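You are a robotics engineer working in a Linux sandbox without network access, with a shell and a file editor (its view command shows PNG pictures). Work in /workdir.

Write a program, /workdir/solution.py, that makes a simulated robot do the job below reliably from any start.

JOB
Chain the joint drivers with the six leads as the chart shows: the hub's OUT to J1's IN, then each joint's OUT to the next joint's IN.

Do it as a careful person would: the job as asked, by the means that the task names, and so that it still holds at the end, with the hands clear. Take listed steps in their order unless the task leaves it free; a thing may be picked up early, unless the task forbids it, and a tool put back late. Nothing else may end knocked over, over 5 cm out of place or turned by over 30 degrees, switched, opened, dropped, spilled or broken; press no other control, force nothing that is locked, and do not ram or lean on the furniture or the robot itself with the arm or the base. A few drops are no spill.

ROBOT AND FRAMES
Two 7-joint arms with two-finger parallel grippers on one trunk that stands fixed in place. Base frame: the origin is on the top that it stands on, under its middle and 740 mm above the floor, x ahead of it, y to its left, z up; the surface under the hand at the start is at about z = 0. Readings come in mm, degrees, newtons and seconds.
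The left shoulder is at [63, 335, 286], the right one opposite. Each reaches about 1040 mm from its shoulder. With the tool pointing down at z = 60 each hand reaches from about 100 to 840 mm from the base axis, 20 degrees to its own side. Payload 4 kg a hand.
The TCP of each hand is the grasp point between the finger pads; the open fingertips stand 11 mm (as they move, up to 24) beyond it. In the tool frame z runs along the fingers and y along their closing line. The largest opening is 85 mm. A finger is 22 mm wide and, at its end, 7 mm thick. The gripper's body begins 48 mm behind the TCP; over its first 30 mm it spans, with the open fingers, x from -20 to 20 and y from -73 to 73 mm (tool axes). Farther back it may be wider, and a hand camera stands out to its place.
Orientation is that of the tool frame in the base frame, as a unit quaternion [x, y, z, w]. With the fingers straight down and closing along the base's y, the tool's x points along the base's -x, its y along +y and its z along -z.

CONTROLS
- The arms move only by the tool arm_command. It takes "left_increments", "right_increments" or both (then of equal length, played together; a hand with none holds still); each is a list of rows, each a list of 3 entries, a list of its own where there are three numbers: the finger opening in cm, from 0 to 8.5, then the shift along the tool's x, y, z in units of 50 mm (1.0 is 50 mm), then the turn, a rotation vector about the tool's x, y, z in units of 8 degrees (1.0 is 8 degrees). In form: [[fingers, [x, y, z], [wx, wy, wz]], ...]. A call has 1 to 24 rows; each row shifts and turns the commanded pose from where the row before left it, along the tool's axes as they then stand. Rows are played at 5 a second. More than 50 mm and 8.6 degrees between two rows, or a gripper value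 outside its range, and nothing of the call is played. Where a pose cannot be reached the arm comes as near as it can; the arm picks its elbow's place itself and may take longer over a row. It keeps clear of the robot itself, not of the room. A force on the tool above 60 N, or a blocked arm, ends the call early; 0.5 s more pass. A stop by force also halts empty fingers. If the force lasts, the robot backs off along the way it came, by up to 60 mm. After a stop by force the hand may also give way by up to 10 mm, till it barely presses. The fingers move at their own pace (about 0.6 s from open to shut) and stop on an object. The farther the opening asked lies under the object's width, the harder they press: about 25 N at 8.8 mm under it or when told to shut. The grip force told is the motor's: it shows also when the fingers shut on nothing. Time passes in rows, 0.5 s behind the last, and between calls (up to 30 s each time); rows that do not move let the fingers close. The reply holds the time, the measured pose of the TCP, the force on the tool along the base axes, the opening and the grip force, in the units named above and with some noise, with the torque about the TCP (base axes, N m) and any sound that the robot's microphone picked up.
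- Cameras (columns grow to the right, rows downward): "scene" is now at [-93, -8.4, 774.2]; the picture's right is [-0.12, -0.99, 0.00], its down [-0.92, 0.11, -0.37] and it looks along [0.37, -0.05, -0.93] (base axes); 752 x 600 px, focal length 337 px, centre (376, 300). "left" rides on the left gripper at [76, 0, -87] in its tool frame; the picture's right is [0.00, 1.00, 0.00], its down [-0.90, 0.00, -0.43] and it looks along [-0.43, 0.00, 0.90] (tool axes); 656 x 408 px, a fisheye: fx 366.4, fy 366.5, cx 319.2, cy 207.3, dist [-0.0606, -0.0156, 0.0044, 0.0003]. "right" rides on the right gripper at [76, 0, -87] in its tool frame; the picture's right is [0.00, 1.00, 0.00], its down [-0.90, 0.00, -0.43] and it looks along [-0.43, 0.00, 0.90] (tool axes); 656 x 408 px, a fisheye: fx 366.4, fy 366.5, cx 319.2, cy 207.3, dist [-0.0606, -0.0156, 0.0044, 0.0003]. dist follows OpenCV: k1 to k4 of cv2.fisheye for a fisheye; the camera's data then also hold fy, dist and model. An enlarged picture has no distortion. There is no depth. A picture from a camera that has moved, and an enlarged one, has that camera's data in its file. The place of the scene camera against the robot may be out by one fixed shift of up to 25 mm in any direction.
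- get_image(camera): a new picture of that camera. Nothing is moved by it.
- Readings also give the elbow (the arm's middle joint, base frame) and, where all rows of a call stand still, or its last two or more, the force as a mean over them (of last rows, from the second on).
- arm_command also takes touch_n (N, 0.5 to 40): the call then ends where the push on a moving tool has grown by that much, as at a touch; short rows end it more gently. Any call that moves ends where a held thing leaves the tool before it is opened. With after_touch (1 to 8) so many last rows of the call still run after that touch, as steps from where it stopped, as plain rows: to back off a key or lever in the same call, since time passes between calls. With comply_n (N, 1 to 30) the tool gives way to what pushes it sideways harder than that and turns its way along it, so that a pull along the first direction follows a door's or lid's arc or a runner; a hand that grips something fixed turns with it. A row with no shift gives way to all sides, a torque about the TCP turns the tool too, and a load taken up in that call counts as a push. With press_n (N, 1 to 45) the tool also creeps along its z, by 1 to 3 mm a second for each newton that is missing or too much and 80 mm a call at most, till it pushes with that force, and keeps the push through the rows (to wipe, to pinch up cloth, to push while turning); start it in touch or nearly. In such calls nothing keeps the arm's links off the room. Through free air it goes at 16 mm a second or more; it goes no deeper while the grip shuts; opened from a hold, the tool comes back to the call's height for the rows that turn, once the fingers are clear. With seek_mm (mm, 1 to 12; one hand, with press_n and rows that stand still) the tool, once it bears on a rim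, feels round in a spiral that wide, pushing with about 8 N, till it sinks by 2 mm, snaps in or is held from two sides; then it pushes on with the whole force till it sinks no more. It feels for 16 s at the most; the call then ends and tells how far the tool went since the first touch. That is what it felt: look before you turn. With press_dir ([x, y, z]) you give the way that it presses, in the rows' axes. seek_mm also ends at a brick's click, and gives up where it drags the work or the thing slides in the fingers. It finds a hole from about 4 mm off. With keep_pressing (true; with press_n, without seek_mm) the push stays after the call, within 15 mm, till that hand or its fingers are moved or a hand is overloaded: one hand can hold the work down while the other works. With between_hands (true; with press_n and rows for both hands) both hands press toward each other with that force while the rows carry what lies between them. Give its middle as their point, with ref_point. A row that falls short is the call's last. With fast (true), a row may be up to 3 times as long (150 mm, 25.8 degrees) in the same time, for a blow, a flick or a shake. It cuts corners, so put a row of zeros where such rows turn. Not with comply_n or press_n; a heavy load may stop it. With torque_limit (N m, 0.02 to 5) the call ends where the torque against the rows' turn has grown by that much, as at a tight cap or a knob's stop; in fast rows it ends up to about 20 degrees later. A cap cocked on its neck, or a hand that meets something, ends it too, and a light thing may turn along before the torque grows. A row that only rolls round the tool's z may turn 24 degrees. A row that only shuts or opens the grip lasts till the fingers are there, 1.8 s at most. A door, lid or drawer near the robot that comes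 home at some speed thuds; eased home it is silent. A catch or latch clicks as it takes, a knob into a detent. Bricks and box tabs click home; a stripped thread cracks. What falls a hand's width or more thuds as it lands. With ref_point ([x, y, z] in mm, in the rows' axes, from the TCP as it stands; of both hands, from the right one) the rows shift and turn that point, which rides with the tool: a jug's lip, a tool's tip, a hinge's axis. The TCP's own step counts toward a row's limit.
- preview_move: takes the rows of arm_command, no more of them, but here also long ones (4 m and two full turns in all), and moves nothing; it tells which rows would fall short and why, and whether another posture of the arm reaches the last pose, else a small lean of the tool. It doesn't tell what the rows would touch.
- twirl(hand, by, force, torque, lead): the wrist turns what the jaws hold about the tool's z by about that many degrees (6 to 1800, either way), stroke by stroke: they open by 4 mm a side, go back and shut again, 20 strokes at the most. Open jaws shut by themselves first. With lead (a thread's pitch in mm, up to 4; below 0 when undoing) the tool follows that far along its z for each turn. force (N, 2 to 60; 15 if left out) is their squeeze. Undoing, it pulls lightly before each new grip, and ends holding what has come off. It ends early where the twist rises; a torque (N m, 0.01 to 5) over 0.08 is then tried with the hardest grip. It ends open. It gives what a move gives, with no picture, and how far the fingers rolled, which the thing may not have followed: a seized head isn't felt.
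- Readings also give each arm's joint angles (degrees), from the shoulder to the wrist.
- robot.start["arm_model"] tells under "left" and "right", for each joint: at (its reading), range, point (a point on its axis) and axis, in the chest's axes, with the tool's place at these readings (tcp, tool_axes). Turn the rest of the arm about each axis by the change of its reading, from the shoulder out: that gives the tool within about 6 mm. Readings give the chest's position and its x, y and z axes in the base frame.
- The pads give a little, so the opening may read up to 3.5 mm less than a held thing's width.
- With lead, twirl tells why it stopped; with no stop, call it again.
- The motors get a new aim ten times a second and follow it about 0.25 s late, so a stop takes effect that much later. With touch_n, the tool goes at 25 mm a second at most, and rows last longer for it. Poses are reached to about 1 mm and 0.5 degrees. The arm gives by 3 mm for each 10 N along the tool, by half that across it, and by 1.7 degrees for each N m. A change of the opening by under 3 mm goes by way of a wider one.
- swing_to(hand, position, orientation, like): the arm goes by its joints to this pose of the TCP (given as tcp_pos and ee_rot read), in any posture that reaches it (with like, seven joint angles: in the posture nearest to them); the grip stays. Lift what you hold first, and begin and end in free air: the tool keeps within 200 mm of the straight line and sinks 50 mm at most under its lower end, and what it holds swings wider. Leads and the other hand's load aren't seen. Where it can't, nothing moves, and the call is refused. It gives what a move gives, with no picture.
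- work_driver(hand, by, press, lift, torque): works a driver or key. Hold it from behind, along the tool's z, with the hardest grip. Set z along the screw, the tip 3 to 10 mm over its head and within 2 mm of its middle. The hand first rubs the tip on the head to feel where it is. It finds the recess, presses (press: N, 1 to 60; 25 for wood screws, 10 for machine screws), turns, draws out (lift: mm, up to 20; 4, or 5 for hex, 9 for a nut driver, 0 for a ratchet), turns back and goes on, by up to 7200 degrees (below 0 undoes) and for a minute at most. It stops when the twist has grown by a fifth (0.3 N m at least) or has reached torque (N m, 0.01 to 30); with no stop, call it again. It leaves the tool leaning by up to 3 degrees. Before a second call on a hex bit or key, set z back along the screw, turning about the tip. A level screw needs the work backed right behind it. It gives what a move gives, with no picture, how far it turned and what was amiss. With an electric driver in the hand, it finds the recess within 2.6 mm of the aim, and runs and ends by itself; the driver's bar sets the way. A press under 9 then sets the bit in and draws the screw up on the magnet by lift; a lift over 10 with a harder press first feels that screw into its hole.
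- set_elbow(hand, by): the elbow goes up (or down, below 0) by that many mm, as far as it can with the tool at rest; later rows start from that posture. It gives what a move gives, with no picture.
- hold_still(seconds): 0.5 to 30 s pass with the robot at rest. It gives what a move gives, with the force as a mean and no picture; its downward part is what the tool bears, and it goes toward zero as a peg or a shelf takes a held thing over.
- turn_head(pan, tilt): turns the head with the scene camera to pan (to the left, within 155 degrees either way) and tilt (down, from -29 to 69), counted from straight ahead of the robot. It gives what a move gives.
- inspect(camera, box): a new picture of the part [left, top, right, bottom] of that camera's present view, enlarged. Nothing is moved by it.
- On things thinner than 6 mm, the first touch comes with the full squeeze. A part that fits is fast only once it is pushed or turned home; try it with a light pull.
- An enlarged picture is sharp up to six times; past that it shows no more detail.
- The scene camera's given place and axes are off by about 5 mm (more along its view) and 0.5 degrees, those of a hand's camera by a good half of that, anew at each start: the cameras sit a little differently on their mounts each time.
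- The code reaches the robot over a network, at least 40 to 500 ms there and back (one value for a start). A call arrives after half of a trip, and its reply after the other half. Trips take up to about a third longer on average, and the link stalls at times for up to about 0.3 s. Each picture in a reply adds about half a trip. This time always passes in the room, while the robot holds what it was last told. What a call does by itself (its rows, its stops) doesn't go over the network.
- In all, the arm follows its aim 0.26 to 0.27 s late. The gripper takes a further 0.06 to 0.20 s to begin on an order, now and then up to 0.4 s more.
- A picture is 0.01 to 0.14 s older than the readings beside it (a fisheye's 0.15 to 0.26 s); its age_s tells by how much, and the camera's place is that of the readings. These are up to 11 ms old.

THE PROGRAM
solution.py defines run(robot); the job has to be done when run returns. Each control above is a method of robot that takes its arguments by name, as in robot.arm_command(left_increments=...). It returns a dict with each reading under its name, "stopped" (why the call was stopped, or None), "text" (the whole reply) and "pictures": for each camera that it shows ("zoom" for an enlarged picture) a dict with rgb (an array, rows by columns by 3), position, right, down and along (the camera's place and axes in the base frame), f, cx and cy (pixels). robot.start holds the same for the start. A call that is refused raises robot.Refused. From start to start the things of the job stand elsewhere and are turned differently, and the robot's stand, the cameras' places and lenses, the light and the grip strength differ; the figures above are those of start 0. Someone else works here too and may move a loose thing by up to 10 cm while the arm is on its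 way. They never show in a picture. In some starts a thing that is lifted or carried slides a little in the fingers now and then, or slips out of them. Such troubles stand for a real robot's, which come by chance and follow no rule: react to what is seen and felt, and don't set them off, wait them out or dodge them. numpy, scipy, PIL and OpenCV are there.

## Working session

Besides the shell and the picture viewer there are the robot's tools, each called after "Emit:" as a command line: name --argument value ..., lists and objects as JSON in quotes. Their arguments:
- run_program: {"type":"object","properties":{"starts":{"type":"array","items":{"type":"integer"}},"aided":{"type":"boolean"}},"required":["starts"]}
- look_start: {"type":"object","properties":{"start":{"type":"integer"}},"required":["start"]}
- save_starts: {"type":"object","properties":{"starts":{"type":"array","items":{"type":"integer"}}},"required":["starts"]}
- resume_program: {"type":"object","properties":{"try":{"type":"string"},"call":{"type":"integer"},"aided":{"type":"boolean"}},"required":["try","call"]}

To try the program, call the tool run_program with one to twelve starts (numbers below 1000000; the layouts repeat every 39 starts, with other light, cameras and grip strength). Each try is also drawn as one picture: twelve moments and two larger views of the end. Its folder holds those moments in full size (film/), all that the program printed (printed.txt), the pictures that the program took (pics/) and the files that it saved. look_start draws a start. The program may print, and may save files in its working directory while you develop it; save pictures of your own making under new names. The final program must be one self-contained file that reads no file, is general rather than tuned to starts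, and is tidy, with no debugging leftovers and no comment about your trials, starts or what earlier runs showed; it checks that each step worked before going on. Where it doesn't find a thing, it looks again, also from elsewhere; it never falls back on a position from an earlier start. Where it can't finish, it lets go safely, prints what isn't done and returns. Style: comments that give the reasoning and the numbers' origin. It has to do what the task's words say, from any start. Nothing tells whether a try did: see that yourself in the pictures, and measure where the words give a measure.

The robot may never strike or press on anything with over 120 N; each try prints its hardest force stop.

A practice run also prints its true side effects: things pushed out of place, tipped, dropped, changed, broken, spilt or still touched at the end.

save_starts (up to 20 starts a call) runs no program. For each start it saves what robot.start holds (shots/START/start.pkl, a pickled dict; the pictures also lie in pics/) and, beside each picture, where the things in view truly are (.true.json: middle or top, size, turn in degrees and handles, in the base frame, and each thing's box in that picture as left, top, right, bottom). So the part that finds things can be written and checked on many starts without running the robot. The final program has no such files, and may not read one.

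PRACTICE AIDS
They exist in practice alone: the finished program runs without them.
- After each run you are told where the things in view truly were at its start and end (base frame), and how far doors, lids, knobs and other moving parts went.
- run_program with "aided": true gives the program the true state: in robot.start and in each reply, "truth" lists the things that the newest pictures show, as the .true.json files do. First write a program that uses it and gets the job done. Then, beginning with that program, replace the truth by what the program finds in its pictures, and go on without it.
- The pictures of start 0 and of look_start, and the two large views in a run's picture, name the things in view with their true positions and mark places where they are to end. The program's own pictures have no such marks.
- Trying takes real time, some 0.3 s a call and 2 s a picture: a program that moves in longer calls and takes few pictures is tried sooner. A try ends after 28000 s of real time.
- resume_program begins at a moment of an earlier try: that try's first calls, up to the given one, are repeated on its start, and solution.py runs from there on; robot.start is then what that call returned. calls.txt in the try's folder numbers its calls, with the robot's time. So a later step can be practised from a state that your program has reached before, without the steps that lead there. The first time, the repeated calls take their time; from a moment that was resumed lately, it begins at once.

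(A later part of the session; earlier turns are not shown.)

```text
truly, at the end (base frame, mm): red lead middle [27.0, 213.0, 3.0]; red plug middle [135.0, 217.0, 7.0], turned -102.0 degrees; red plug middle [125.0, 166.0, 7.0], turned -102.0 degrees; white lead middle [18.0, 57.0, 3.0]; white plug middle [110.0, 114.0, 7.0], turned -73.0 degrees; white plug middle [126.0, 64.0, 7.0], turned -73.0 degrees; blue lead middle [-15.0, -33.0, 3.0]; blue plug middle [84.0, 11.0, 7.0], turned -80.0 degrees; blue plug middle [94.0, -40.0, 7.0], turned -80.0 degrees; yellow lead middle [73.0, -76.0, 3.0]; yellow plug middle [180.0, -47.0, 7.0], turned -96.0 degrees; yellow plug middle [175.0, -98.0, 7.0], turned -96.0 degrees; green lead middle [37.0, -149.0, 3.0]; green plug middle [145.0, -161.0, 7.0], turned -111.0 degrees; green plug middle [126.0, -210.0, 7.0], turned -111.0 degrees; purple lead middle [66.0, -266.0, 3.0]
move left cmd [459.8  -1.9 380. ] at [459.8  -2.3 380.6] rerr [0. 0. 0.] None F [-0.1, -0.2, 0.4] T [0.0, -0.01, 0.0] w 85.2 0.1 q [ 38.  30.  -3.  53.   1.  97. 140.] t 0.9
swing left cmd [330. 600. 380.] at [329.8 600.2 380.3] rerr [-0.  -0.2  0.2] None F [-0.6, -0.2, 0.1] T [-0.01, 0.0, -0.03] w 85.2 0.1 q [-44.   9.   2.  83.  -0.  88. 136.] t 5.5
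move right cmd [ 513.3 -436.8  380. ] at [ 514.3 -436.   380.2] rerr [-0.1 -0.1 -0. ] None F [-0.1, -0.6, -1.1] T [-0.01, 0.02, 0.02] w 85.1 0.0 q [  20.   27.   60.   68.  -24.   96. -147.] t 6.7
swing right cmd [ 330. -600.  380.] at [ 330.1 -600.3  379.9] rerr [ 0.1 -0.1 -0.2] None F [0.0, 0.3, -0.3] T [-0.02, 0.0, 0.0] w 85.1 0.1 q [-45.   9.   0.  83.  -0.  88. 135.] t 21.7
swing left cmd [180.   0. 260.] at [179.8  -0.3 259.4] rerr [ 0.2  0.1 -0. ] None F [0.1, 0.6, -0.2] T [-0.03, -0.01, 0.03] w 85.2 0.0 q [ 54.  14.  -6. 101. -12.  73. 125.] t 27.3
move left cmd [180. 170. 220.] at [179.8 171.2 220.9] rerr [-0.2  0.1  0.1] None F [0.3, -0.2, 0.7] T [-0.02, 0.06, 0.01] w 85.2 0.0 q [ 38.   0.   0. 126. -10.  66. 147.] t 28.9
move left cmd [180. -30. 220.] at [180.6 -30.5 218.7] rerr [ 0.1  0.1 -0. ] None F [0.0, 0.2, -0.5] T [0.04, 0.0, 0.01] w 85.2 0.0 q [ 56.  20.  -6. 101. -12.  66. 124.] t 31.6
move left cmd [ 200. -250.  220.] at [ 199.9 -249.9  219.9] rerr [ 0.3  0.1 -0. ] None F [0.3, 0.0, -0.4] T [-0.02, 0.02, -0.01] w 85.2 0.1 q [ 68.  48.  -4.  51. -11.  86. 111.] t 34.0

start 9: the program ran to its end; ended at 21 s after 14 calls; force stops 0; side effects: none; picture: runs/009_start9/film.png
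truly, at the start (base frame, mm): red lead middle [-85.0, 176.0, 3.0]; red plug middle [22.0, 195.0, 7.0], turned -93.0 degrees; red plug middle [19.0, 143.0, 7.0], turned -94.0 degrees; white lead middle [31.0, 133.0, 3.0]; white plug middle [135.0, 165.0, 7.0], turned -87.0 degrees; white plug middle [138.0, 113.0, 7.0], turned -87.0 degrees; blue lead middle [47.0, 28.0, 4.0]; blue plug middle [146.0, 74.0, 7.0], turned -79.0 degrees; blue plug middle [156.0, 23.0, 7.0], turned -82.0 degrees; yellow lead middle [30.0, -38.0, 4.0]; yellow plug middle [135.0, -14.0, 7.0], turned -93.0 degrees; yellow plug middle [135.0, -66.0, 7.0], turned -90.0 degrees; green lead middle [42.0, -149.0, 3.0]; green plug middle [151.0, -145.0, 7.0], turned -102.0 degrees; green plug middle [139.0, -196.0, 7.0], turned -102.0 degrees; purple lead middle [59.0, -317.0, 3.0]
truly, at the end (base frame, mm): red lead middle [-85.0, 176.0, 3.0]; red plug middle [22.0, 195.0, 7.0], turned -93.0 degrees; red plug middle [19.0, 143.0, 7.0], turned -94.0 degrees; white lead middle [31.0, 133.0, 3.0]; white plug middle [135.0, 165.0, 7.0], turned -87.0 degrees; white plug middle [138.0, 113.0, 7.0], turned -87.0 degrees; blue lead middle [47.0, 28.0, 4.0]; blue plug middle [146.0, 74.0, 7.0], turned -79.0 degrees; blue plug middle [156.0, 23.0, 7.0], turned -82.0 degrees; yellow lead middle [30.0, -38.0, 4.0]; yellow plug middle [135.0, -14.0, 7.0], turned -93.0 degrees; yellow plug middle [135.0, -66.0, 7.0], turned -90.0 degrees; green lead middle [42.0, -149.0, 3.0]; green plug middle [151.0, -145.0, 7.0], turned -102.0 degrees; green plug middle [139.0, -196.0, 7.0], turned -102.0 degrees; purple lead middle [59.0, -317.0, 3.0]
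move left cmd [411.2 205.4 380. ] at [411.4 205.4 380. ] rerr [-0.1 -0.1  0. ] None F [-1.0, 0.8, 1.0] T [-0.05, 0.04, 0.0] w 85.0 0.0 q [-31.  20. -72.  83.  19.  90. 141.] t 1.1
swing left cmd [330. 600. 380.] at [329.9 599.8 380.3] rerr [-0.2  0.2  0. ] None F [-0.4, -0.7, -0.2] T [0.02, 0.0, 0.0] w 85.0 0.0 q [-48.  10.  -4.  82.   1.  88. 134.] t 4.9
move right cmd [ 420.5 -186.4  380. ] at [ 420.7 -186.7  379.8] rerr [-0.  -0.1 -0. ] None F [-0.1, 0.1, 0.1] T [0.0, 0.01, -0.02] w 85.3 0.1 q [-21.  18. -60.  81.  16.  90. 143.] t 5.7
swing right cmd [ 330. -600.  380.] at [ 329.9 -599.8  379.9] rerr [ 0.  -0.2 -0.2] None F [-0.1, -0.7, -0.5] T [0.02, 0.04, 0.02] w 85.3 0.1 q [-48.   9.  -4.  83.   0.  88. 135.] t 9.1
swing left cmd [180.   0. 260.] at [180.1   0.  259.4] rerr [ 0.2 -0.1  0.1] None F [-0.1, -0.9, 0.2] T [0.02, 0.03, 0.02] w 85.0 0.0 q [ 54.  14.  -6. 101. -12.  73. 124.] t 14.6
move left cmd [180. 170. 220.] at [180.5 169.3 220.3] rerr [0.  0.1 0.2] None F [-0.3, -0.4, 0.5] T [0.02, 0.01, 0.02] w 85.0 0.1 q [ 39.   1.   1. 126. -10.  66. 147.] t 16.3
move left cmd [180. -30. 220.] at [180.  -29.2 220.5] rerr [0.1 0.1 0.1] None F [0.2, 0.3, 0.3] T [-0.02, -0.05, 0.04] w 85.0 0.1 q [ 56.  20.  -6. 101. -12.  66. 123.] t 18.8
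move left cmd [ 200. -250.  220.] at [ 200.1 -249.7  221. ] rerr [ 0.2 -0.1  0.1] None F [0.9, 0.8, -0.6] T [-0.03, 0.0, 0.01] w 85.0 0.2 q [ 67.  48.  -4.  51. -11.  86. 111.] t 20.9

start 33: the program ran to its end; ended at 25 s after 14 calls; force stops 0; side effects: none; picture: runs/009_start33/film.png
truly, at the start (base frame, mm): red lead middle [98.0, 172.0, 3.0]; red plug middle [193.0, 225.0, 7.0], turned -75.0 degrees; red plug middle [207.0, 174.0, 7.0], turned -75.0 degrees; white lead middle [7.0, 16.0, 3.0]; white plug middle [109.0, 52.0, 7.0], turned -85.0 degrees; white plug middle [114.0, 1.0, 7.0], turned -85.0 degrees; blue lead middle [107.0, 90.0, 7.0]; blue plug middle [214.0, 94.0, 7.0], turned -103.0 degrees; blue plug middle [203.0, 44.0, 7.0], turned -103.0 degrees; yellow lead middle [102.0, -36.0, 3.0]; yellow plug middle [213.0, -33.0, 7.0], turned -111.0 degrees; yellow plug middle [195.0, -82.0, 7.0], turned -111.0 degrees; green lead middle [19.0, -171.0, 4.0]; green plug middle [128.0, -168.0, 7.0], turned -102.0 degrees; green plug middle [117.0, -219.0, 7.0], turned -103.0 degrees; purple lead middle [108.0, -203.0, 3.0]
truly, at the end (base frame, mm): red lead middle [98.0, 172.0, 3.0]; red plug middle [193.0, 225.0, 7.0], turned -75.0 degrees; red plug middle [207.0, 174.0, 7.0], turned -75.0 degrees; white lead middle [7.0, 16.0, 3.0]; white plug middle [109.0, 52.0, 7.0], turned -85.0 degrees; white plug middle [114.0, 1.0, 7.0], turned -85.0 degrees; blue lead middle [107.0, 90.0, 7.0]; blue plug middle [214.0, 94.0, 7.0], turned -103.0 degrees; blue plug middle [203.0, 44.0, 7.0], turned -103.0 degrees; yellow lead middle [102.0, -36.0, 3.0]; yellow plug middle [213.0, -33.0, 7.0], turned -111.0 degrees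; yellow plug middle [195.0, -82.0, 7.0], turned -111.0 degrees; green lead middle [19.0, -171.0, 4.0]; green plug middle [128.0, -168.0, 7.0], turned -102.0 degrees; green plug middle [117.0, -219.0, 7.0], turned -103.0 degrees; purple lead middle [108.0, -203.0, 3.0]
move left cmd [437.5 142.5 380. ] at [436.8 140.9 381.1] rerr [0. 0. 0.] None F [-0.4, -0.2, 0.4] T [0.01, 0.02, 0.0] w 85.5 0.0 q [  5.  17. -31.  75.   9.  90. 145.] t 0.9
swing left cmd [330. 600. 380.] at [329.3 600.7 380.3] rerr [-0.2 -0.1  0.1] None F [0.1, 1.0, 0.0] T [0.0, -0.02, -0.03] w 85.5 0.0 q [-47.   9.  -1.  83.   0.  88. 135.] t 4.0
move right cmd [ 377.8 -262.1  380. ] at [ 377.9 -262.7  379.3] rerr [ 0.1 -0.1  0. ] None F [0.3, -0.4, 0.6] T [0.02, 0.01, 0.01] w 85.0 0.0 q [120. -28.  74.  93.  27.  94. 134.] t 4.9
swing right cmd [ 330. -600.  380.] at [ 329.7 -600.   379.8] rerr [-0.2 -0.2  0.2] None F [-1.2, 0.6, 0.1] T [-0.01, 0.01, 0.01] w 85.0 0.0 q [-45.   9.   0.  83.   0.  88. 135.] t 13.1
swing left cmd [180.   0. 260.] at [180.1  -0.2 259.8] rerr [ 0.1 -0.2 -0.1] None F [0.5, 0.3, -0.6] T [0.01, 0.05, 0.0] w 85.5 0.0 q [ 54.  14.  -6. 101. -12.  72. 124.] t 18.6
move left cmd [180. 170. 220.] at [179.6 171.4 219.9] rerr [ 0.  -0.2  0. ] None F [0.6, 0.3, 0.7] T [0.02, -0.02, 0.04] w 85.5 0.0 q [ 38.   0.   0. 126. -10.  65. 147.] t 20.5
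move left cmd [180. -30. 220.] at [178.7 -30.9 220.6] rerr [ 0.4 -0.2 -0.2] None F [-0.5, -0.1, 0.7] T [0.02, 0.0, -0.01] w 85.5 0.1 q [ 56.  20.  -6. 101. -12.  67. 123.] t 22.4
move left cmd [ 200. -250.  220.] at [ 201.3 -247.8  219.7] rerr [ 0.2 -0.2 -0.1] None F [0.0, -0.3, -0.2] T [0.02, 0.0, -0.03] w 85.5 0.0 q [ 67.  48.  -4.  52. -11.  86. 111.] t 24.9

start 8: the program ran to its end; ended at 24 s after 14 calls; force stops 0; side effects: none; picture: runs/009_start8/film.png
truly, at the start (base frame, mm): red lead middle [65.0, 200.0, 3.0]; red plug middle [156.0, 259.0, 7.0], turned -71.0 degrees; red plug middle [173.0, 210.0, 7.0], turned -71.0 degrees; white lead middle [-47.0, 115.0, 3.0]; white plug middle [54.0, 154.0, 7.0], turned -83.0 degrees; white plug middle [60.0, 102.0, 7.0], turned -83.0 degrees; blue lead middle [-10.0, 25.0, 3.0]; blue plug middle [92.0, 61.0, 7.0], turned -84.0 degrees; blue plug middle [97.0, 9.0, 7.0], turned -84.0 degrees; yellow lead middle [31.0, -91.0, 3.0]; yellow plug middle [108.0, -29.0, 7.0], turned -73.0 degrees; yellow plug middle [147.0, -74.0, 7.0], turned -72.0 degrees; green lead middle [25.0, -139.0, 5.0]; green plug middle [133.0, -152.0, 7.0], turned -108.0 degrees; green plug middle [118.0, -189.0, 7.0], turned -107.0 degrees; purple lead middle [52.0, -330.0, 3.0]
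truly, at the end (base frame, mm): red lead middle [65.0, 200.0, 3.0]; red plug middle [156.0, 259.0, 7.0], turned -71.0 degrees; red plug middle [173.0, 210.0, 7.0], turned -71.0 degrees; white lead middle [-47.0, 115.0, 3.0]; white plug middle [54.0, 154.0, 7.0], turned -83.0 degrees; white plug middle [60.0, 102.0, 7.0], turned -83.0 degrees; blue lead middle [-10.0, 25.0, 3.0]; blue plug middle [92.0, 61.0, 7.0], turned -84.0 degrees; blue plug middle [97.0, 9.0, 7.0], turned -84.0 degrees; yellow lead middle [31.0, -91.0, 3.0]; yellow plug middle [108.0, -29.0, 7.0], turned -73.0 degrees; yellow plug middle [147.0, -74.0, 7.0], turned -72.0 degrees; green lead middle [25.0, -139.0, 5.0]; green plug middle [133.0, -152.0, 7.0], turned -108.0 degrees; green plug middle [118.0, -189.0, 7.0], turned -107.0 degrees; purple lead middle [52.0, -330.0, 3.0]
move left cmd [435.5 147.5 380. ] at [435.5 145.4 381.3] rerr [0. 0. 0.] None F [0.3, -0.1, 0.4] T [0.0, 0.0, -0.01] w 85.2 0.0 q [ -3.  19. -42.  75.  12.  91. 142.] t 1.6
swing left cmd [330. 600. 380.] at [329.2 600.5 379.8] rerr [0.  0.  0.3] None F [-0.6, 0.8, 0.4] T [-0.01, -0.03, 0.01] w 85.2 0.0 q [-48.   9.  -4.  83.   1.  88. 134.] t 4.7
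move right cmd [ 414.  -200.1  380. ] at [ 414.9 -200.   379.8] rerr [ 0.1 -0.2  0. ] None F [0.8, -0.2, 0.5] T [-0.02, 0.01, -0.01] w 84.8 0.0 q [-17.  13. -48.  82.  10.  88. 150.] t 6.1
swing right cmd [ 330. -600.  380.] at [ 330.  -600.2  379.9] rerr [0.  0.  0.2] None F [0.7, 0.8, 0.3] T [-0.01, 0.03, -0.02] w 84.8 0.1 q [-48.   9.  -3.  83.   0.  88. 135.] t 9.1
swing left cmd [180.   0. 260.] at [179.6  -0.  260.1] rerr [0.1 0.1 0.2] None F [0.3, 0.2, 0.0] T [0.02, 0.0, -0.02] w 85.2 0.1 q [ 54.  14.  -6. 101. -12.  73. 124.] t 15.1
move left cmd [180. 170. 220.] at [180.  170.7 220. ] rerr [-0.1  0.3 -0.1] None F [-0.8, 0.0, -0.1] T [0.06, -0.04, 0.01] w 85.2 0.1 q [ 38.   0.   0. 126. -10.  66. 147.] t 17.1
move left cmd [180. -30. 220.] at [182.1 -30.6 220.7] rerr [-0.1  0.2 -0.1] None F [0.1, -0.7, 0.3] T [-0.04, -0.01, -0.01] w 85.2 0.1 q [ 56.  20.  -6. 101. -12.  67. 124.] t 20.1
move left cmd [ 200. -250.  220.] at [ 199.6 -251.8  219.8] rerr [ 0.1  0.1 -0.1] None F [-0.4, 0.6, 0.3] T [0.01, 0.04, 0.0] w 85.2 0.0 q [ 68.  48.  -4.  51. -11.  86. 111.] t 22.9

start 18: the program ran to its end; ended at 29 s after 14 calls; force stops 0; side effects: none; picture: runs/009_start18/film.png
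truly, at the start (base frame, mm): red lead middle [78.0, 271.0, 3.0]; red plug middle [186.0, 259.0, 7.0], turned -110.0 degrees; red plug middle [168.0, 210.0, 7.0], turned -110.0 degrees; white lead middle [26.0, 127.0, 3.0]; white plug middle [134.0, 122.0, 7.0], turned -107.0 degrees; white plug middle [119.0, 72.0, 7.0], turned -107.0 degrees; blue lead middle [117.0, -20.0, 3.0]; blue plug middle [223.0, 4.0, 7.0], turned -91.0 degrees; blue plug middle [221.0, -48.0, 7.0], turned -94.0 degrees; yellow lead middle [36.0, -80.0, 3.0]; yellow plug middle [138.0, -108.0, 7.0], turned -115.0 degrees; yellow plug middle [129.0, -126.0, 7.0], turned -111.0 degrees; green lead middle [107.0, -144.0, 4.0]; green plug middle [214.0, -146.0, 7.0], turned -105.0 degrees; green plug middle [200.0, -196.0, 7.0], turned -105.0 degrees; purple lead middle [105.0, -225.0, 3.0]
truly, at the end (base frame, mm): red lead middle [78.0, 271.0, 3.0]; red plug middle [186.0, 259.0, 7.0], turned -110.0 degrees; red plug middle [168.0, 210.0, 7.0], turned -110.0 degrees; white lead middle [26.0, 127.0, 3.0]; white plug middle [134.0, 122.0, 7.0], turned -107.0 degrees; white plug middle [119.0, 72.0, 7.0], turned -107.0 degrees; blue lead middle [117.0, -20.0, 3.0]; blue plug middle [223.0, 4.0, 7.0], turned -91.0 degrees; blue plug middle [221.0, -48.0, 7.0], turned -94.0 degrees; yellow lead middle [36.0, -80.0, 3.0]; yellow plug middle [138.0, -108.0, 7.0], turned -115.0 degrees; yellow plug middle [129.0, -126.0, 7.0], turned -111.0 degrees; green lead middle [107.0, -144.0, 4.0]; green plug middle [214.0, -146.0, 7.0], turned -105.0 degrees; green plug middle [200.0, -196.0, 7.0], turned -105.0 degrees; purple lead middle [105.0, -225.0, 3.0]
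move left cmd [459.1  23.8 380. ] at [460.2  24.1 379.1] rerr [0. 0. 0.] None F [0.3, 0.4, -0.2] T [0.01, 0.02, 0.01] w 85.1 0.0 q [ 33.  27.  -7.  58.   3.  95. 140.] t 1.0
swing left cmd [330. 600. 380.] at [329.8 599.9 380.4] rerr [ 0.2 -0.1  0. ] None F [-0.3, 0.3, 0.8] T [0.0, -0.01, 0.0] w 85.1 0.0 q [-46.   9.  -1.  83.   0.  88. 135.] t 5.6
move right cmd [ 450.6 -304.2  380. ] at [ 447.3 -302.9  379.1] rerr [ 0.1 -0.2  0. ] None F [0.1, -0.5, 0.2] T [0.02, 0.05, 0.01] w 85.4 0.1 q [-46.  35. -93.  80.  36.  99. 139.] t 7.2
swing right cmd [ 330. -600.  380.] at [ 329.9 -600.1  379.8] rerr [0.2 0.  0.2] None F [0.0, -0.4, 0.0] T [0.0, -0.01, -0.02] w 85.4 0.0 q [-48.  10.  -4.  83.   0.  88. 135.] t 12.3
swing left cmd [180.   0. 260.] at [179.4  -0.1 260. ] rerr [ 0.1 -0.1 -0.1] None F [-0.5, 0.5, -0.2] T [0.0, -0.04, 0.02] w 85.1 0.0 q [ 54.  14.  -6. 101. -12.  73. 124.] t 18.6
move left cmd [180. 170. 220.] at [180.8 173.7 218.8] rerr [-0.2 -0.1  0. ] None F [0.2, 0.2, 0.9] T [-0.02, -0.04, 0.02] w 85.1 0.0 q [ 38.   0.   0. 127. -10.  65. 148.] t 20.5
move left cmd [180. -30. 220.] at [178.6 -29.2 221.9] rerr [ 0.1 -0.2 -0. ] None F [0.4, -0.3, 0.0] T [-0.02, 0.02, 0.04] w 85.1 0.0 q [ 56.  20.  -7. 101. -12.  67. 123.] t 23.9
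move left cmd [ 200. -250.  220.] at [ 199.8 -250.8  223.8] rerr [ 0.1 -0.2 -0. ] None F [-0.8, -0.6, 0.6] T [0.03, 0.01, -0.01] w 85.1 0.0 q [ 68.  48.  -4.  51. -11.  87. 111.] t 27.4

start 25: the program ran to its end; ended at 33 s after 14 calls; force stops 0; side effects: none; picture: runs/009_start25/film.png
truly, at the start (base frame, mm): red lead middle [56.0, 256.0, 3.0]; red plug middle [160.0, 228.0, 7.0], turned -119.0 degrees; red plug middle [135.0, 182.0, 7.0], turned -119.0 degrees; white lead middle [113.0, 121.0, 3.0]; white plug middle [222.0, 125.0, 7.0], turned -102.0 degrees; white plug middle [211.0, 74.0, 7.0], turned -102.0 degrees; blue lead middle [85.0, -28.0, 3.0]; blue plug middle [189.0, 2.0, 7.0], turned -88.0 degrees; blue plug middle [191.0, -50.0, 7.0], turned -88.0 degrees; yellow lead middle [117.0, -107.0, 3.0]; yellow plug middle [222.0, -82.0, 7.0], turned -90.0 degrees; yellow plug middle [222.0, -134.0, 7.0], turned -90.0 degrees; green lead middle [113.0, -229.0, 3.0]; green plug middle [212.0, -186.0, 7.0], turned -81.0 degrees; green plug middle [220.0, -238.0, 7.0], turned -81.0 degrees; purple lead middle [78.0, -365.0, 3.0]
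truly, at the end (base frame, mm): red lead middle [56.0, 256.0, 3.0]; red plug middle [160.0, 228.0, 7.0], turned -119.0 degrees; red plug middle [135.0, 182.0, 7.0], turned -119.0 degrees; white lead middle [113.0, 121.0, 3.0]; white plug middle [222.0, 125.0, 7.0], turned -102.0 degrees; white plug middle [211.0, 74.0, 7.0], turned -102.0 degrees; blue lead middle [85.0, -28.0, 3.0]; blue plug middle [189.0, 2.0, 7.0], turned -88.0 degrees; blue plug middle [191.0, -50.0, 7.0], turned -88.0 degrees; yellow lead middle [117.0, -107.0, 3.0]; yellow plug middle [222.0, -82.0, 7.0], turned -90.0 degrees; yellow plug middle [222.0, -134.0, 7.0], turned -90.0 degrees; green lead middle [113.0, -229.0, 3.0]; green plug middle [212.0, -186.0, 7.0], turned -81.0 degrees; green plug middle [220.0, -238.0, 7.0], turned -81.0 degrees; purple lead middle [78.0, -365.0, 3.0]
move left cmd [459.5  11.4 380. ] at [459.3  13.1 380.1] rerr [0. 0. 0.] None F [0.6, -0.3, -0.6] T [0.01, -0.01, 0.0] w 85.2 0.1 q [ 31.  29. -15.  56.   7.  96. 137.] t 0.8
swing left cmd [330. 600. 380.] at [329.5 600.4 380.1] rerr [-0.2 -0.3  0.2] None F [0.5, -0.6, -0.9] T [-0.03, -0.02, -0.01] w 85.2 0.0 q [-44.   9.   2.  83.  -1.  88. 136.] t 5.0
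move right cmd [ 465.  -438.8  380. ] at [ 464.  -440.2  382. ] rerr [-0.1 -0.2 -0. ] None F [-0.5, 0.4, 0.6] T [0.01, -0.01, 0.01] w 85.1 0.1 q [  20.   17.   50.   77.  -13.   91. -151.] t 6.2
swing right cmd [ 330. -600.  380.] at [ 330.  -599.7  379.9] rerr [ 0.1 -0.1 -0.2] None F [0.3, -0.1, -0.3] T [0.03, -0.06, 0.04] w 85.1 0.1 q [-45.   9.   0.  83.  -0.  88. 135.] t 21.3
swing left cmd [180.   0. 260.] at [179.6  -0.3 260.3] rerr [ 0.2 -0.2 -0. ] None F [0.2, -0.5, -0.8] T [-0.03, 0.01, -0.03] w 85.2 0.1 q [ 53.  14.  -7. 101. -12.  73. 124.] t 26.7
move left cmd [180. 170. 220.] at [180.2 171.2 219.6] rerr [-0.1 -0.2  0.1] None F [0.0, 0.3, -0.6] T [-0.01, 0.0, 0.01] w 85.2 0.0 q [ 37.   0.  -1. 126. -10.  65. 147.] t 28.3
move left cmd [180. -30. 220.] at [179.3 -31.  221.5] rerr [ 0.1 -0.1 -0. ] None F [-0.5, -0.3, -0.8] T [0.02, 0.01, -0.05] w 85.2 0.0 q [ 56.  20.  -7. 101. -12.  67. 123.] t 30.8
move left cmd [ 200. -250.  220.] at [ 202.3 -249.5  219. ] rerr [ 0.3 -0.2 -0. ] None F [0.2, -0.4, -1.2] T [0.04, 0.02, -0.01] w 85.2 0.1 q [ 67.  48.  -4.  51. -11.  86. 111.] t 32.9

start 36: the program ran to its end; ended at 31 s after 14 calls; force stops 0; side effects: none; picture: runs/009_start36/film.png
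truly, at the start (base frame, mm): red lead middle [66.0, 176.0, 3.0]; red plug middle [170.0, 208.0, 7.0], turned -87.0 degrees; red plug middle [173.0, 156.0, 7.0], turned -87.0 degrees; white lead middle [8.0, -13.0, 4.0]; white plug middle [102.0, 43.0, 7.0], turned -74.0 degrees; white plug middle [116.0, -8.0, 7.0], turned -72.0 degrees; blue lead middle [90.0, -26.0, 3.0]; blue plug middle [184.0, 28.0, 7.0], turned -74.0 degrees; blue plug middle [198.0, -22.0, 7.0], turned -74.0 degrees; yellow lead middle [75.0, -128.0, 3.0]; yellow plug middle [179.0, -97.0, 7.0], turned -87.0 degrees; yellow plug middle [182.0, -149.0, 7.0], turned -88.0 degrees; green lead middle [13.0, -195.0, 3.0]; green plug middle [117.0, -163.0, 7.0], turned -86.0 degrees; green plug middle [120.0, -214.0, 7.0], turned -87.0 degrees; purple lead middle [74.0, -288.0, 3.0]
truly, at the end (base frame, mm): red lead middle [66.0, 176.0, 3.0]; red plug middle [170.0, 208.0, 7.0], turned -87.0 degrees; red plug middle [173.0, 156.0, 7.0], turned -87.0 degrees; white lead middle [8.0, -13.0, 4.0]; white plug middle [102.0, 43.0, 7.0], turned -74.0 degrees; white plug middle [116.0, -8.0, 7.0], turned -72.0 degrees; blue lead middle [90.0, -26.0, 3.0]; blue plug middle [184.0, 28.0, 7.0], turned -74.0 degrees; blue plug middle [198.0, -22.0, 7.0], turned -74.0 degrees; yellow lead middle [75.0, -128.0, 3.0]; yellow plug middle [179.0, -97.0, 7.0], turned -87.0 degrees; yellow plug middle [182.0, -149.0, 7.0], turned -88.0 degrees; green lead middle [13.0, -195.0, 3.0]; green plug middle [117.0, -163.0, 7.0], turned -86.0 degrees; green plug middle [120.0, -214.0, 7.0], turned -87.0 degrees; purple lead middle [74.0, -288.0, 3.0]
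move left cmd [459.5   9.2 380. ] at [459.6   9.6 380.2] rerr [0. 0. 0.] None F [-0.3, 1.6, 0.3] T [0.02, -0.01, 0.01] w 85.4 0.1 q [ 37.  28.  -3.  56.   1.  96. 140.] t 0.9
swing left cmd [330. 600. 380.] at [330.1 600.1 380.2] rerr [-0.1 -0.2  0.2] None F [-0.3, 0.5, 0.0] T [0.0, -0.01, -0.03] w 85.4 0.0 q [-45.   9.  -0.  83.  -0.  88. 135.] t 5.7
move right cmd [ 423.5 -341.1  380. ] at [ 423.3 -340.1  380.1] rerr [ 0.1 -0.   0. ] None F [0.6, -0.1, -0.5] T [0.01, 0.02, 0.01] w 85.1 0.0 q [120. -38.  74.  88.  37. 102. 139.] t 7.2
swing right cmd [ 330. -600.  380.] at [ 330.  -600.5  379.6] rerr [-0.1  0.1 -0.2] None F [-0.1, -0.4, 0.4] T [0.0, 0.05, 0.02] w 85.1 0.0 q [-44.   9.   1.  83.   0.  88. 135.] t 15.6
swing left cmd [180.   0. 260.] at [179.2  -0.3 259.9] rerr [-0.2 -0.2 -0.1] None F [0.4, 0.4, -0.2] T [-0.02, 0.05, 0.02] w 85.4 0.0 q [ 54.  14.  -6. 102. -12.  72. 125.] t 21.8
move left cmd [180. 170. 220.] at [179.7 169.9 220.6] rerr [-0.2 -0.1  0.1] None F [-0.4, 0.2, 0.1] T [0.02, 0.02, -0.01] w 85.4 0.1 q [ 39.   0.   0. 126. -10.  66. 147.] t 23.6
move left cmd [180. -30. 220.] at [181.2 -29.3 221. ] rerr [ 0.1 -0.1  0.1] None F [-0.2, 0.3, 1.0] T [-0.01, -0.03, -0.04] w 85.4 0.1 q [ 56.  20.  -6. 101. -12.  67. 124.] t 26.8
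move left cmd [ 200. -250.  220.] at [ 199.3 -248.4  218.9] rerr [ 0.2 -0.1 -0. ] None F [0.4, 0.1, 0.2] T [0.01, -0.02, 0.04] w 85.4 0.1 q [ 67.  48.  -5.  52. -10.  86. 110.] t 30.1

start 13: the program ran to its end; ended at 22 s after 14 calls; force stops 0; side effects: none; picture: runs/009_start13/film.png
truly, at the start (base frame, mm): red lead middle [32.0, 277.0, 3.0]; red plug middle [140.0, 268.0, 7.0], turned -109.0 degrees; red plug middle [123.0, 219.0, 7.0], turned -109.0 degrees; white lead middle [42.0, 127.0, 3.0]; white plug middle [141.0, 173.0, 7.0], turned -79.0 degrees; white plug middle [150.0, 121.0, 7.0], turned -79.0 degrees; blue lead middle [-20.0, 43.0, 3.0]; blue plug middle [87.0, 63.0, 7.0], turned -93.0 degrees; blue plug middle [84.0, 11.0, 7.0], turned -93.0 degrees; yellow lead middle [52.0, -35.0, 3.0]; yellow plug middle [154.0, 9.0, 7.0], turned -85.0 degrees; yellow plug middle [158.0, -43.0, 7.0], turned -85.0 degrees; green lead middle [60.0, -193.0, 3.0]; green plug middle [142.0, -122.0, 7.0], turned -63.0 degrees; green plug middle [165.0, -169.0, 7.0], turned -64.0 degrees; purple lead middle [17.0, -255.0, 4.0]
truly, at the end (base frame, mm): red lead middle [32.0, 277.0, 3.0]; red plug middle [140.0, 268.0, 7.0], turned -109.0 degrees; red plug middle [123.0, 219.0, 7.0], turned -109.0 degrees; white lead middle [42.0, 127.0, 3.0]; white plug middle [141.0, 173.0, 7.0], turned -79.0 degrees; white plug middle [150.0, 121.0, 7.0], turned -79.0 degrees; blue lead middle [-20.0, 43.0, 3.0]; blue plug middle [87.0, 63.0, 7.0], turned -93.0 degrees; blue plug middle [84.0, 11.0, 7.0], turned -93.0 degrees; yellow lead middle [52.0, -35.0, 3.0]; yellow plug middle [154.0, 9.0, 7.0], turned -85.0 degrees; yellow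 plug middle [158.0, -43.0, 7.0], turned -85.0 degrees; green lead middle [60.0, -193.0, 3.0]; green plug middle [142.0, -122.0, 7.0], turned -63.0 degrees; green plug middle [165.0, -169.0, 7.0], turned -64.0 degrees; purple lead middle [17.0, -255.0, 4.0]
move left cmd [420.8 185.7 380. ] at [420.6 185.8 379.5] rerr [ 0.  -0.1  0. ] None F [0.4, 0.3, 0.3] T [-0.04, 0.03, -0.03] w 85.2 0.0 q [ -8.  13. -38.  81.   8.  88. 150.] t 0.9
swing left cmd [330. 600. 380.] at [329.8 600.7 379.8] rerr [ 0.1 -0.1  0.1] None F [0.5, 0.0, -0.1] T [-0.01, -0.04, -0.01] w 85.2 0.1 q [-49.   9.  -4.  83.   1.  88. 134.] t 3.6
move right cmd [ 436.2 -145.6  380. ] at [ 436.  -148.7  381.4] rerr [ 0.1 -0.1 -0.1] None F [0.1, -0.6, -0.2] T [0.02, -0.02, 0.02] w 84.9 0.0 q [ -3.  18. -42.  75.  12.  90. 143.] t 4.8
swing right cmd [ 330. -600.  380.] at [ 329.7 -600.   379.8] rerr [-0.1 -0.2  0.2] None F [0.7, -0.1, -0.2] T [0.01, 0.02, 0.0] w 84.9 0.1 q [-49.   9.  -4.  83.   1.  88. 135.] t 7.8
swing left cmd [180.   0. 260.] at [179.5  -0.3 260. ] rerr [0.  0.1 0.1] None F [-0.7, -0.3, 0.4] T [0.0, 0.0, 0.0] w 85.2 0.0 q [ 54.  14.  -6. 101. -12.  73. 125.] t 13.7
move left cmd [180. 170. 220.] at [179.9 171.2 222.5] rerr [-0.3  0.1  0.3] None F [-0.9, 0.6, -0.7] T [-0.02, -0.03, 0.03] w 85.2 0.1 q [ 39.   0.   1. 126. -10.  66. 147.] t 15.5
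move left cmd [180. -30. 220.] at [180.  -30.9 218.8] rerr [0.  0.1 0.2] None F [-0.8, 0.1, 0.1] T [-0.01, 0.01, 0.0] w 85.2 0.0 q [ 56.  20.  -6. 101. -12.  66. 123.] t 18.5
move left cmd [ 200. -250.  220.] at [ 200.2 -248.2  219.8] rerr [0.2 0.1 0.1] None F [-0.4, 0.0, -0.1] T [-0.01, 0.01, -0.01] w 85.2 0.0 q [ 67.  48.  -4.  52. -11.  86. 111.] t 21.4

start 1: the program ran to its end; ended at 27 s after 14 calls; force stops 0; side effects: none; picture: runs/009_start1/film.png
truly, at the start (base frame, mm): red lead middle [69.0, 183.0, 3.0]; red plug middle [166.0, 230.0, 7.0], turned -78.0 degrees; red plug middle [177.0, 179.0, 7.0], turned -78.0 degrees; white lead middle [21.0, 41.0, 3.0]; white plug middle [106.0, 108.0, 7.0], turned -66.0 degrees; white plug middle [127.0, 60.0, 7.0], turned -66.0 degrees; blue lead middle [105.0, -26.0, 4.0]; blue plug middle [187.0, 38.0, 7.0], turned -71.0 degrees; blue plug middle [217.0, -8.0, 7.0], turned -69.0 degrees; yellow lead middle [89.0, -57.0, 4.0]; yellow plug middle [199.0, -53.0, 7.0], turned -98.0 degrees; yellow plug middle [186.0, -104.0, 7.0], turned -103.0 degrees; green lead middle [-29.0, -141.0, 3.0]; green plug middle [76.0, -113.0, 7.0], turned -89.0 degrees; green plug middle [76.0, -165.0, 7.0], turned -89.0 degrees; purple lead middle [113.0, -314.0, 3.0]
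truly, at the end (base frame, mm): red lead middle [69.0, 183.0, 3.0]; red plug middle [166.0, 230.0, 7.0], turned -78.0 degrees; red plug middle [177.0, 179.0, 7.0], turned -78.0 degrees; white lead middle [21.0, 41.0, 3.0]; white plug middle [106.0, 108.0, 7.0], turned -66.0 degrees; white plug middle [127.0, 60.0, 7.0], turned -66.0 degrees; blue lead middle [105.0, -26.0, 4.0]; blue plug middle [187.0, 38.0, 7.0], turned -71.0 degrees; blue plug middle [217.0, -8.0, 7.0], turned -69.0 degrees; yellow lead middle [89.0, -57.0, 4.0]; yellow plug middle [199.0, -53.0, 7.0], turned -98.0 degrees; yellow plug middle [186.0, -104.0, 7.0], turned -103.0 degrees; green lead middle [-29.0, -141.0, 3.0]; green plug middle [76.0, -113.0, 7.0], turned -89.0 degrees; green plug middle [76.0, -165.0, 7.0], turned -89.0 degrees; purple lead middle [113.0, -314.0, 3.0]
move left cmd [458.2  38.4 380. ] at [458.2  38.2 380.7] rerr [0. 0. 0.] None F [-0.2, -0.3, -0.3] T [-0.06, -0.04, 0.01] w 85.5 0.1 q [ 31.  26.  -9.  60.   4.  94. 141.] t 0.8
swing left cmd [330. 600. 380.] at [329.6 600.4 380.2] rerr [-0.2  0.  -0.1] None F [0.0, 0.6, 0.4] T [-0.02, 0.04, 0.0] w 85.5 0.0 q [-44.   9.   2.  83.  -0.  88. 136.] t 5.0
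move right cmd [ 376.3 -264.1  380. ] at [ 375.7 -265.3  380. ] rerr [ 0.1 -0.1  0. ] None F [-0.2, -0.6, -0.5] T [-0.01, -0.03, 0.0] w 85.3 0.0 q [120. -30.  71.  94.  28.  96. 132.] t 6.0
swing right cmd [ 330. -600.  380.] at [ 330.  -600.5  379.9] rerr [ 0.  -0.2 -0.2] None F [0.0, 0.5, -0.1] T [0.0, -0.03, 0.02] w 85.3 0.1 q [-45.   9.   0.  83.  -0.  88. 135.] t 14.1
swing left cmd [180.   0. 260.] at [179.5   0.  259.7] rerr [ 0.2  0.2 -0. ] None F [0.4, 0.5, 0.5] T [0.01, -0.01, 0.01] w 85.5 0.1 q [ 54.  14.  -5. 101. -12.  73. 125.] t 19.4
move left cmd [180. 170. 220.] at [178.3 169.3 218. ] rerr [-0.3 -0.1  0.2] None F [0.9, 0.3, 0.4] T [-0.04, -0.01, 0.0] w 85.5 0.0 q [ 39.   0.   1. 127. -10.  65. 147.] t 21.0
move left cmd [180. -30. 220.] at [178.2 -28.8 220.3] rerr [-0.1 -0.1  0. ] None F [0.3, -0.4, -0.1] T [-0.01, -0.01, -0.02] w 85.5 0.0 q [ 56.  20.  -6. 102. -12.  66. 123.] t 23.5
move left cmd [ 200. -250.  220.] at [ 201.5 -251.1  221.8] rerr [-0.1 -0.1  0. ] None F [0.1, -0.2, -0.6] T [-0.01, 0.05, 0.01] w 85.5 0.1 q [ 67.  48.  -6.  51. -10.  86. 110.] t 26.3
```

```bash
cd /workdir/runs; ls; cat *_start21/printed.txt | cut -c1-250; grep -l refused */printed.txt
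```

```text
002_start1
004_start0
005_start0
006_start0
007_start0
008_start0
009_start1
009_start13
009_start18
009_start21
009_start25
009_start27
009_start31
009_start33
009_start35
009_start36
009_start8
009_start9
move left cmd [459.9  -6.3 380. ] at [459.6  -6.4 379.1] rerr [0. 0. 0.] None F [-0.1, -1.0, -0.1] T [0.0, -0.01, 0.0] w 85.3 0.1 q [ 34.  31. -12.  53.   6.  97. 136.] t 1.4
swing left cmd [330. 600. 380.] at [329.7 600.1 380.1] rerr [-0.1  0.1 -0.1] None F [-0.7, 0.4, 0.4] T [0.03, -0.02, -0.01] w 85.3 0.1 q [-44.   9.   2.  83.  -0.  88. 136.] t 5.8
move right cmd [ 433.7 -555.4  380. ] at [ 433.4 -555.1  379.1] rerr [-0.1 -0.1 -0.1] None F [-0.5, 1.2, -0.7] T [0.02, 0.06, -0.02] w 85.4 0.0 q [  -9.   18.   32.   74.   -9.   91. -140.] t 7.0
swing right cmd [ 330. -600.  380.] at [ 329.9 -600.4  379.6] rerr [ 0.  -0.2 -0.2] None F [0.1, -0.5, -0.2] T [0.03, 0.03, 0.02] w 85.4 0.1 q [-46.   9.  -1.  83.   0.  88. 135.] t 21.5
swing left cmd [180.   0. 260.] at [179.3  -0.3 259.9] rerr [-0.1 -0.1  0.1] None F [0.4, 0.3, 0.3] T [0.0, 0.03, -0.01] w 85.3 0.0 q [ 54.  14.  -6. 101. -12.  72. 124.] t 27.0
move left cmd [180. 170. 220.] at [181.5 171.5 219.5] rerr [-0.4 -0.1  0.3] None F [-1.1, -0.8, 0.1] T [-0.02, -0.04, -0.03] w 85.3 0.0 q [ 38.   0.   0. 126. -10.  65. 148.] t 28.6
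move left cmd [180. -30. 220.] at [178.6 -28.8 222. ] rerr [-0.2 -0.1  0.3] None F [0.1, -1.1, 0.5] T [0.03, 0.01, 0.02] w 85.3 0.0 q [ 56.  20.  -7. 102. -12.  66. 123.] t 31.1
move left cmd [ 200. -250.  220.] at [ 199.6 -250.2  220.2] rerr [-0.1 -0.1  0.2] None F [-0.2, -0.1, -0.5] T [0.01, 0.03, -0.03] w 85.3 0.0 q [ 67.  48.  -4.  52. -11.  86. 111.] t 34.1
```

```bash
cd /workdir; python3 - <<'E'
import cv2,numpy as np
rows=[]
for s in [21,27,31,9]:
    rows.append(np.hstack([cv2.imread(f'runs/009_start{s}/{n}.png')[::-1,::-1] for n in ['l0','l1','l2']]))
cv2.imwrite('tmp/a.jpg',np.vstack(rows))
E
```

```text
(no output)
```

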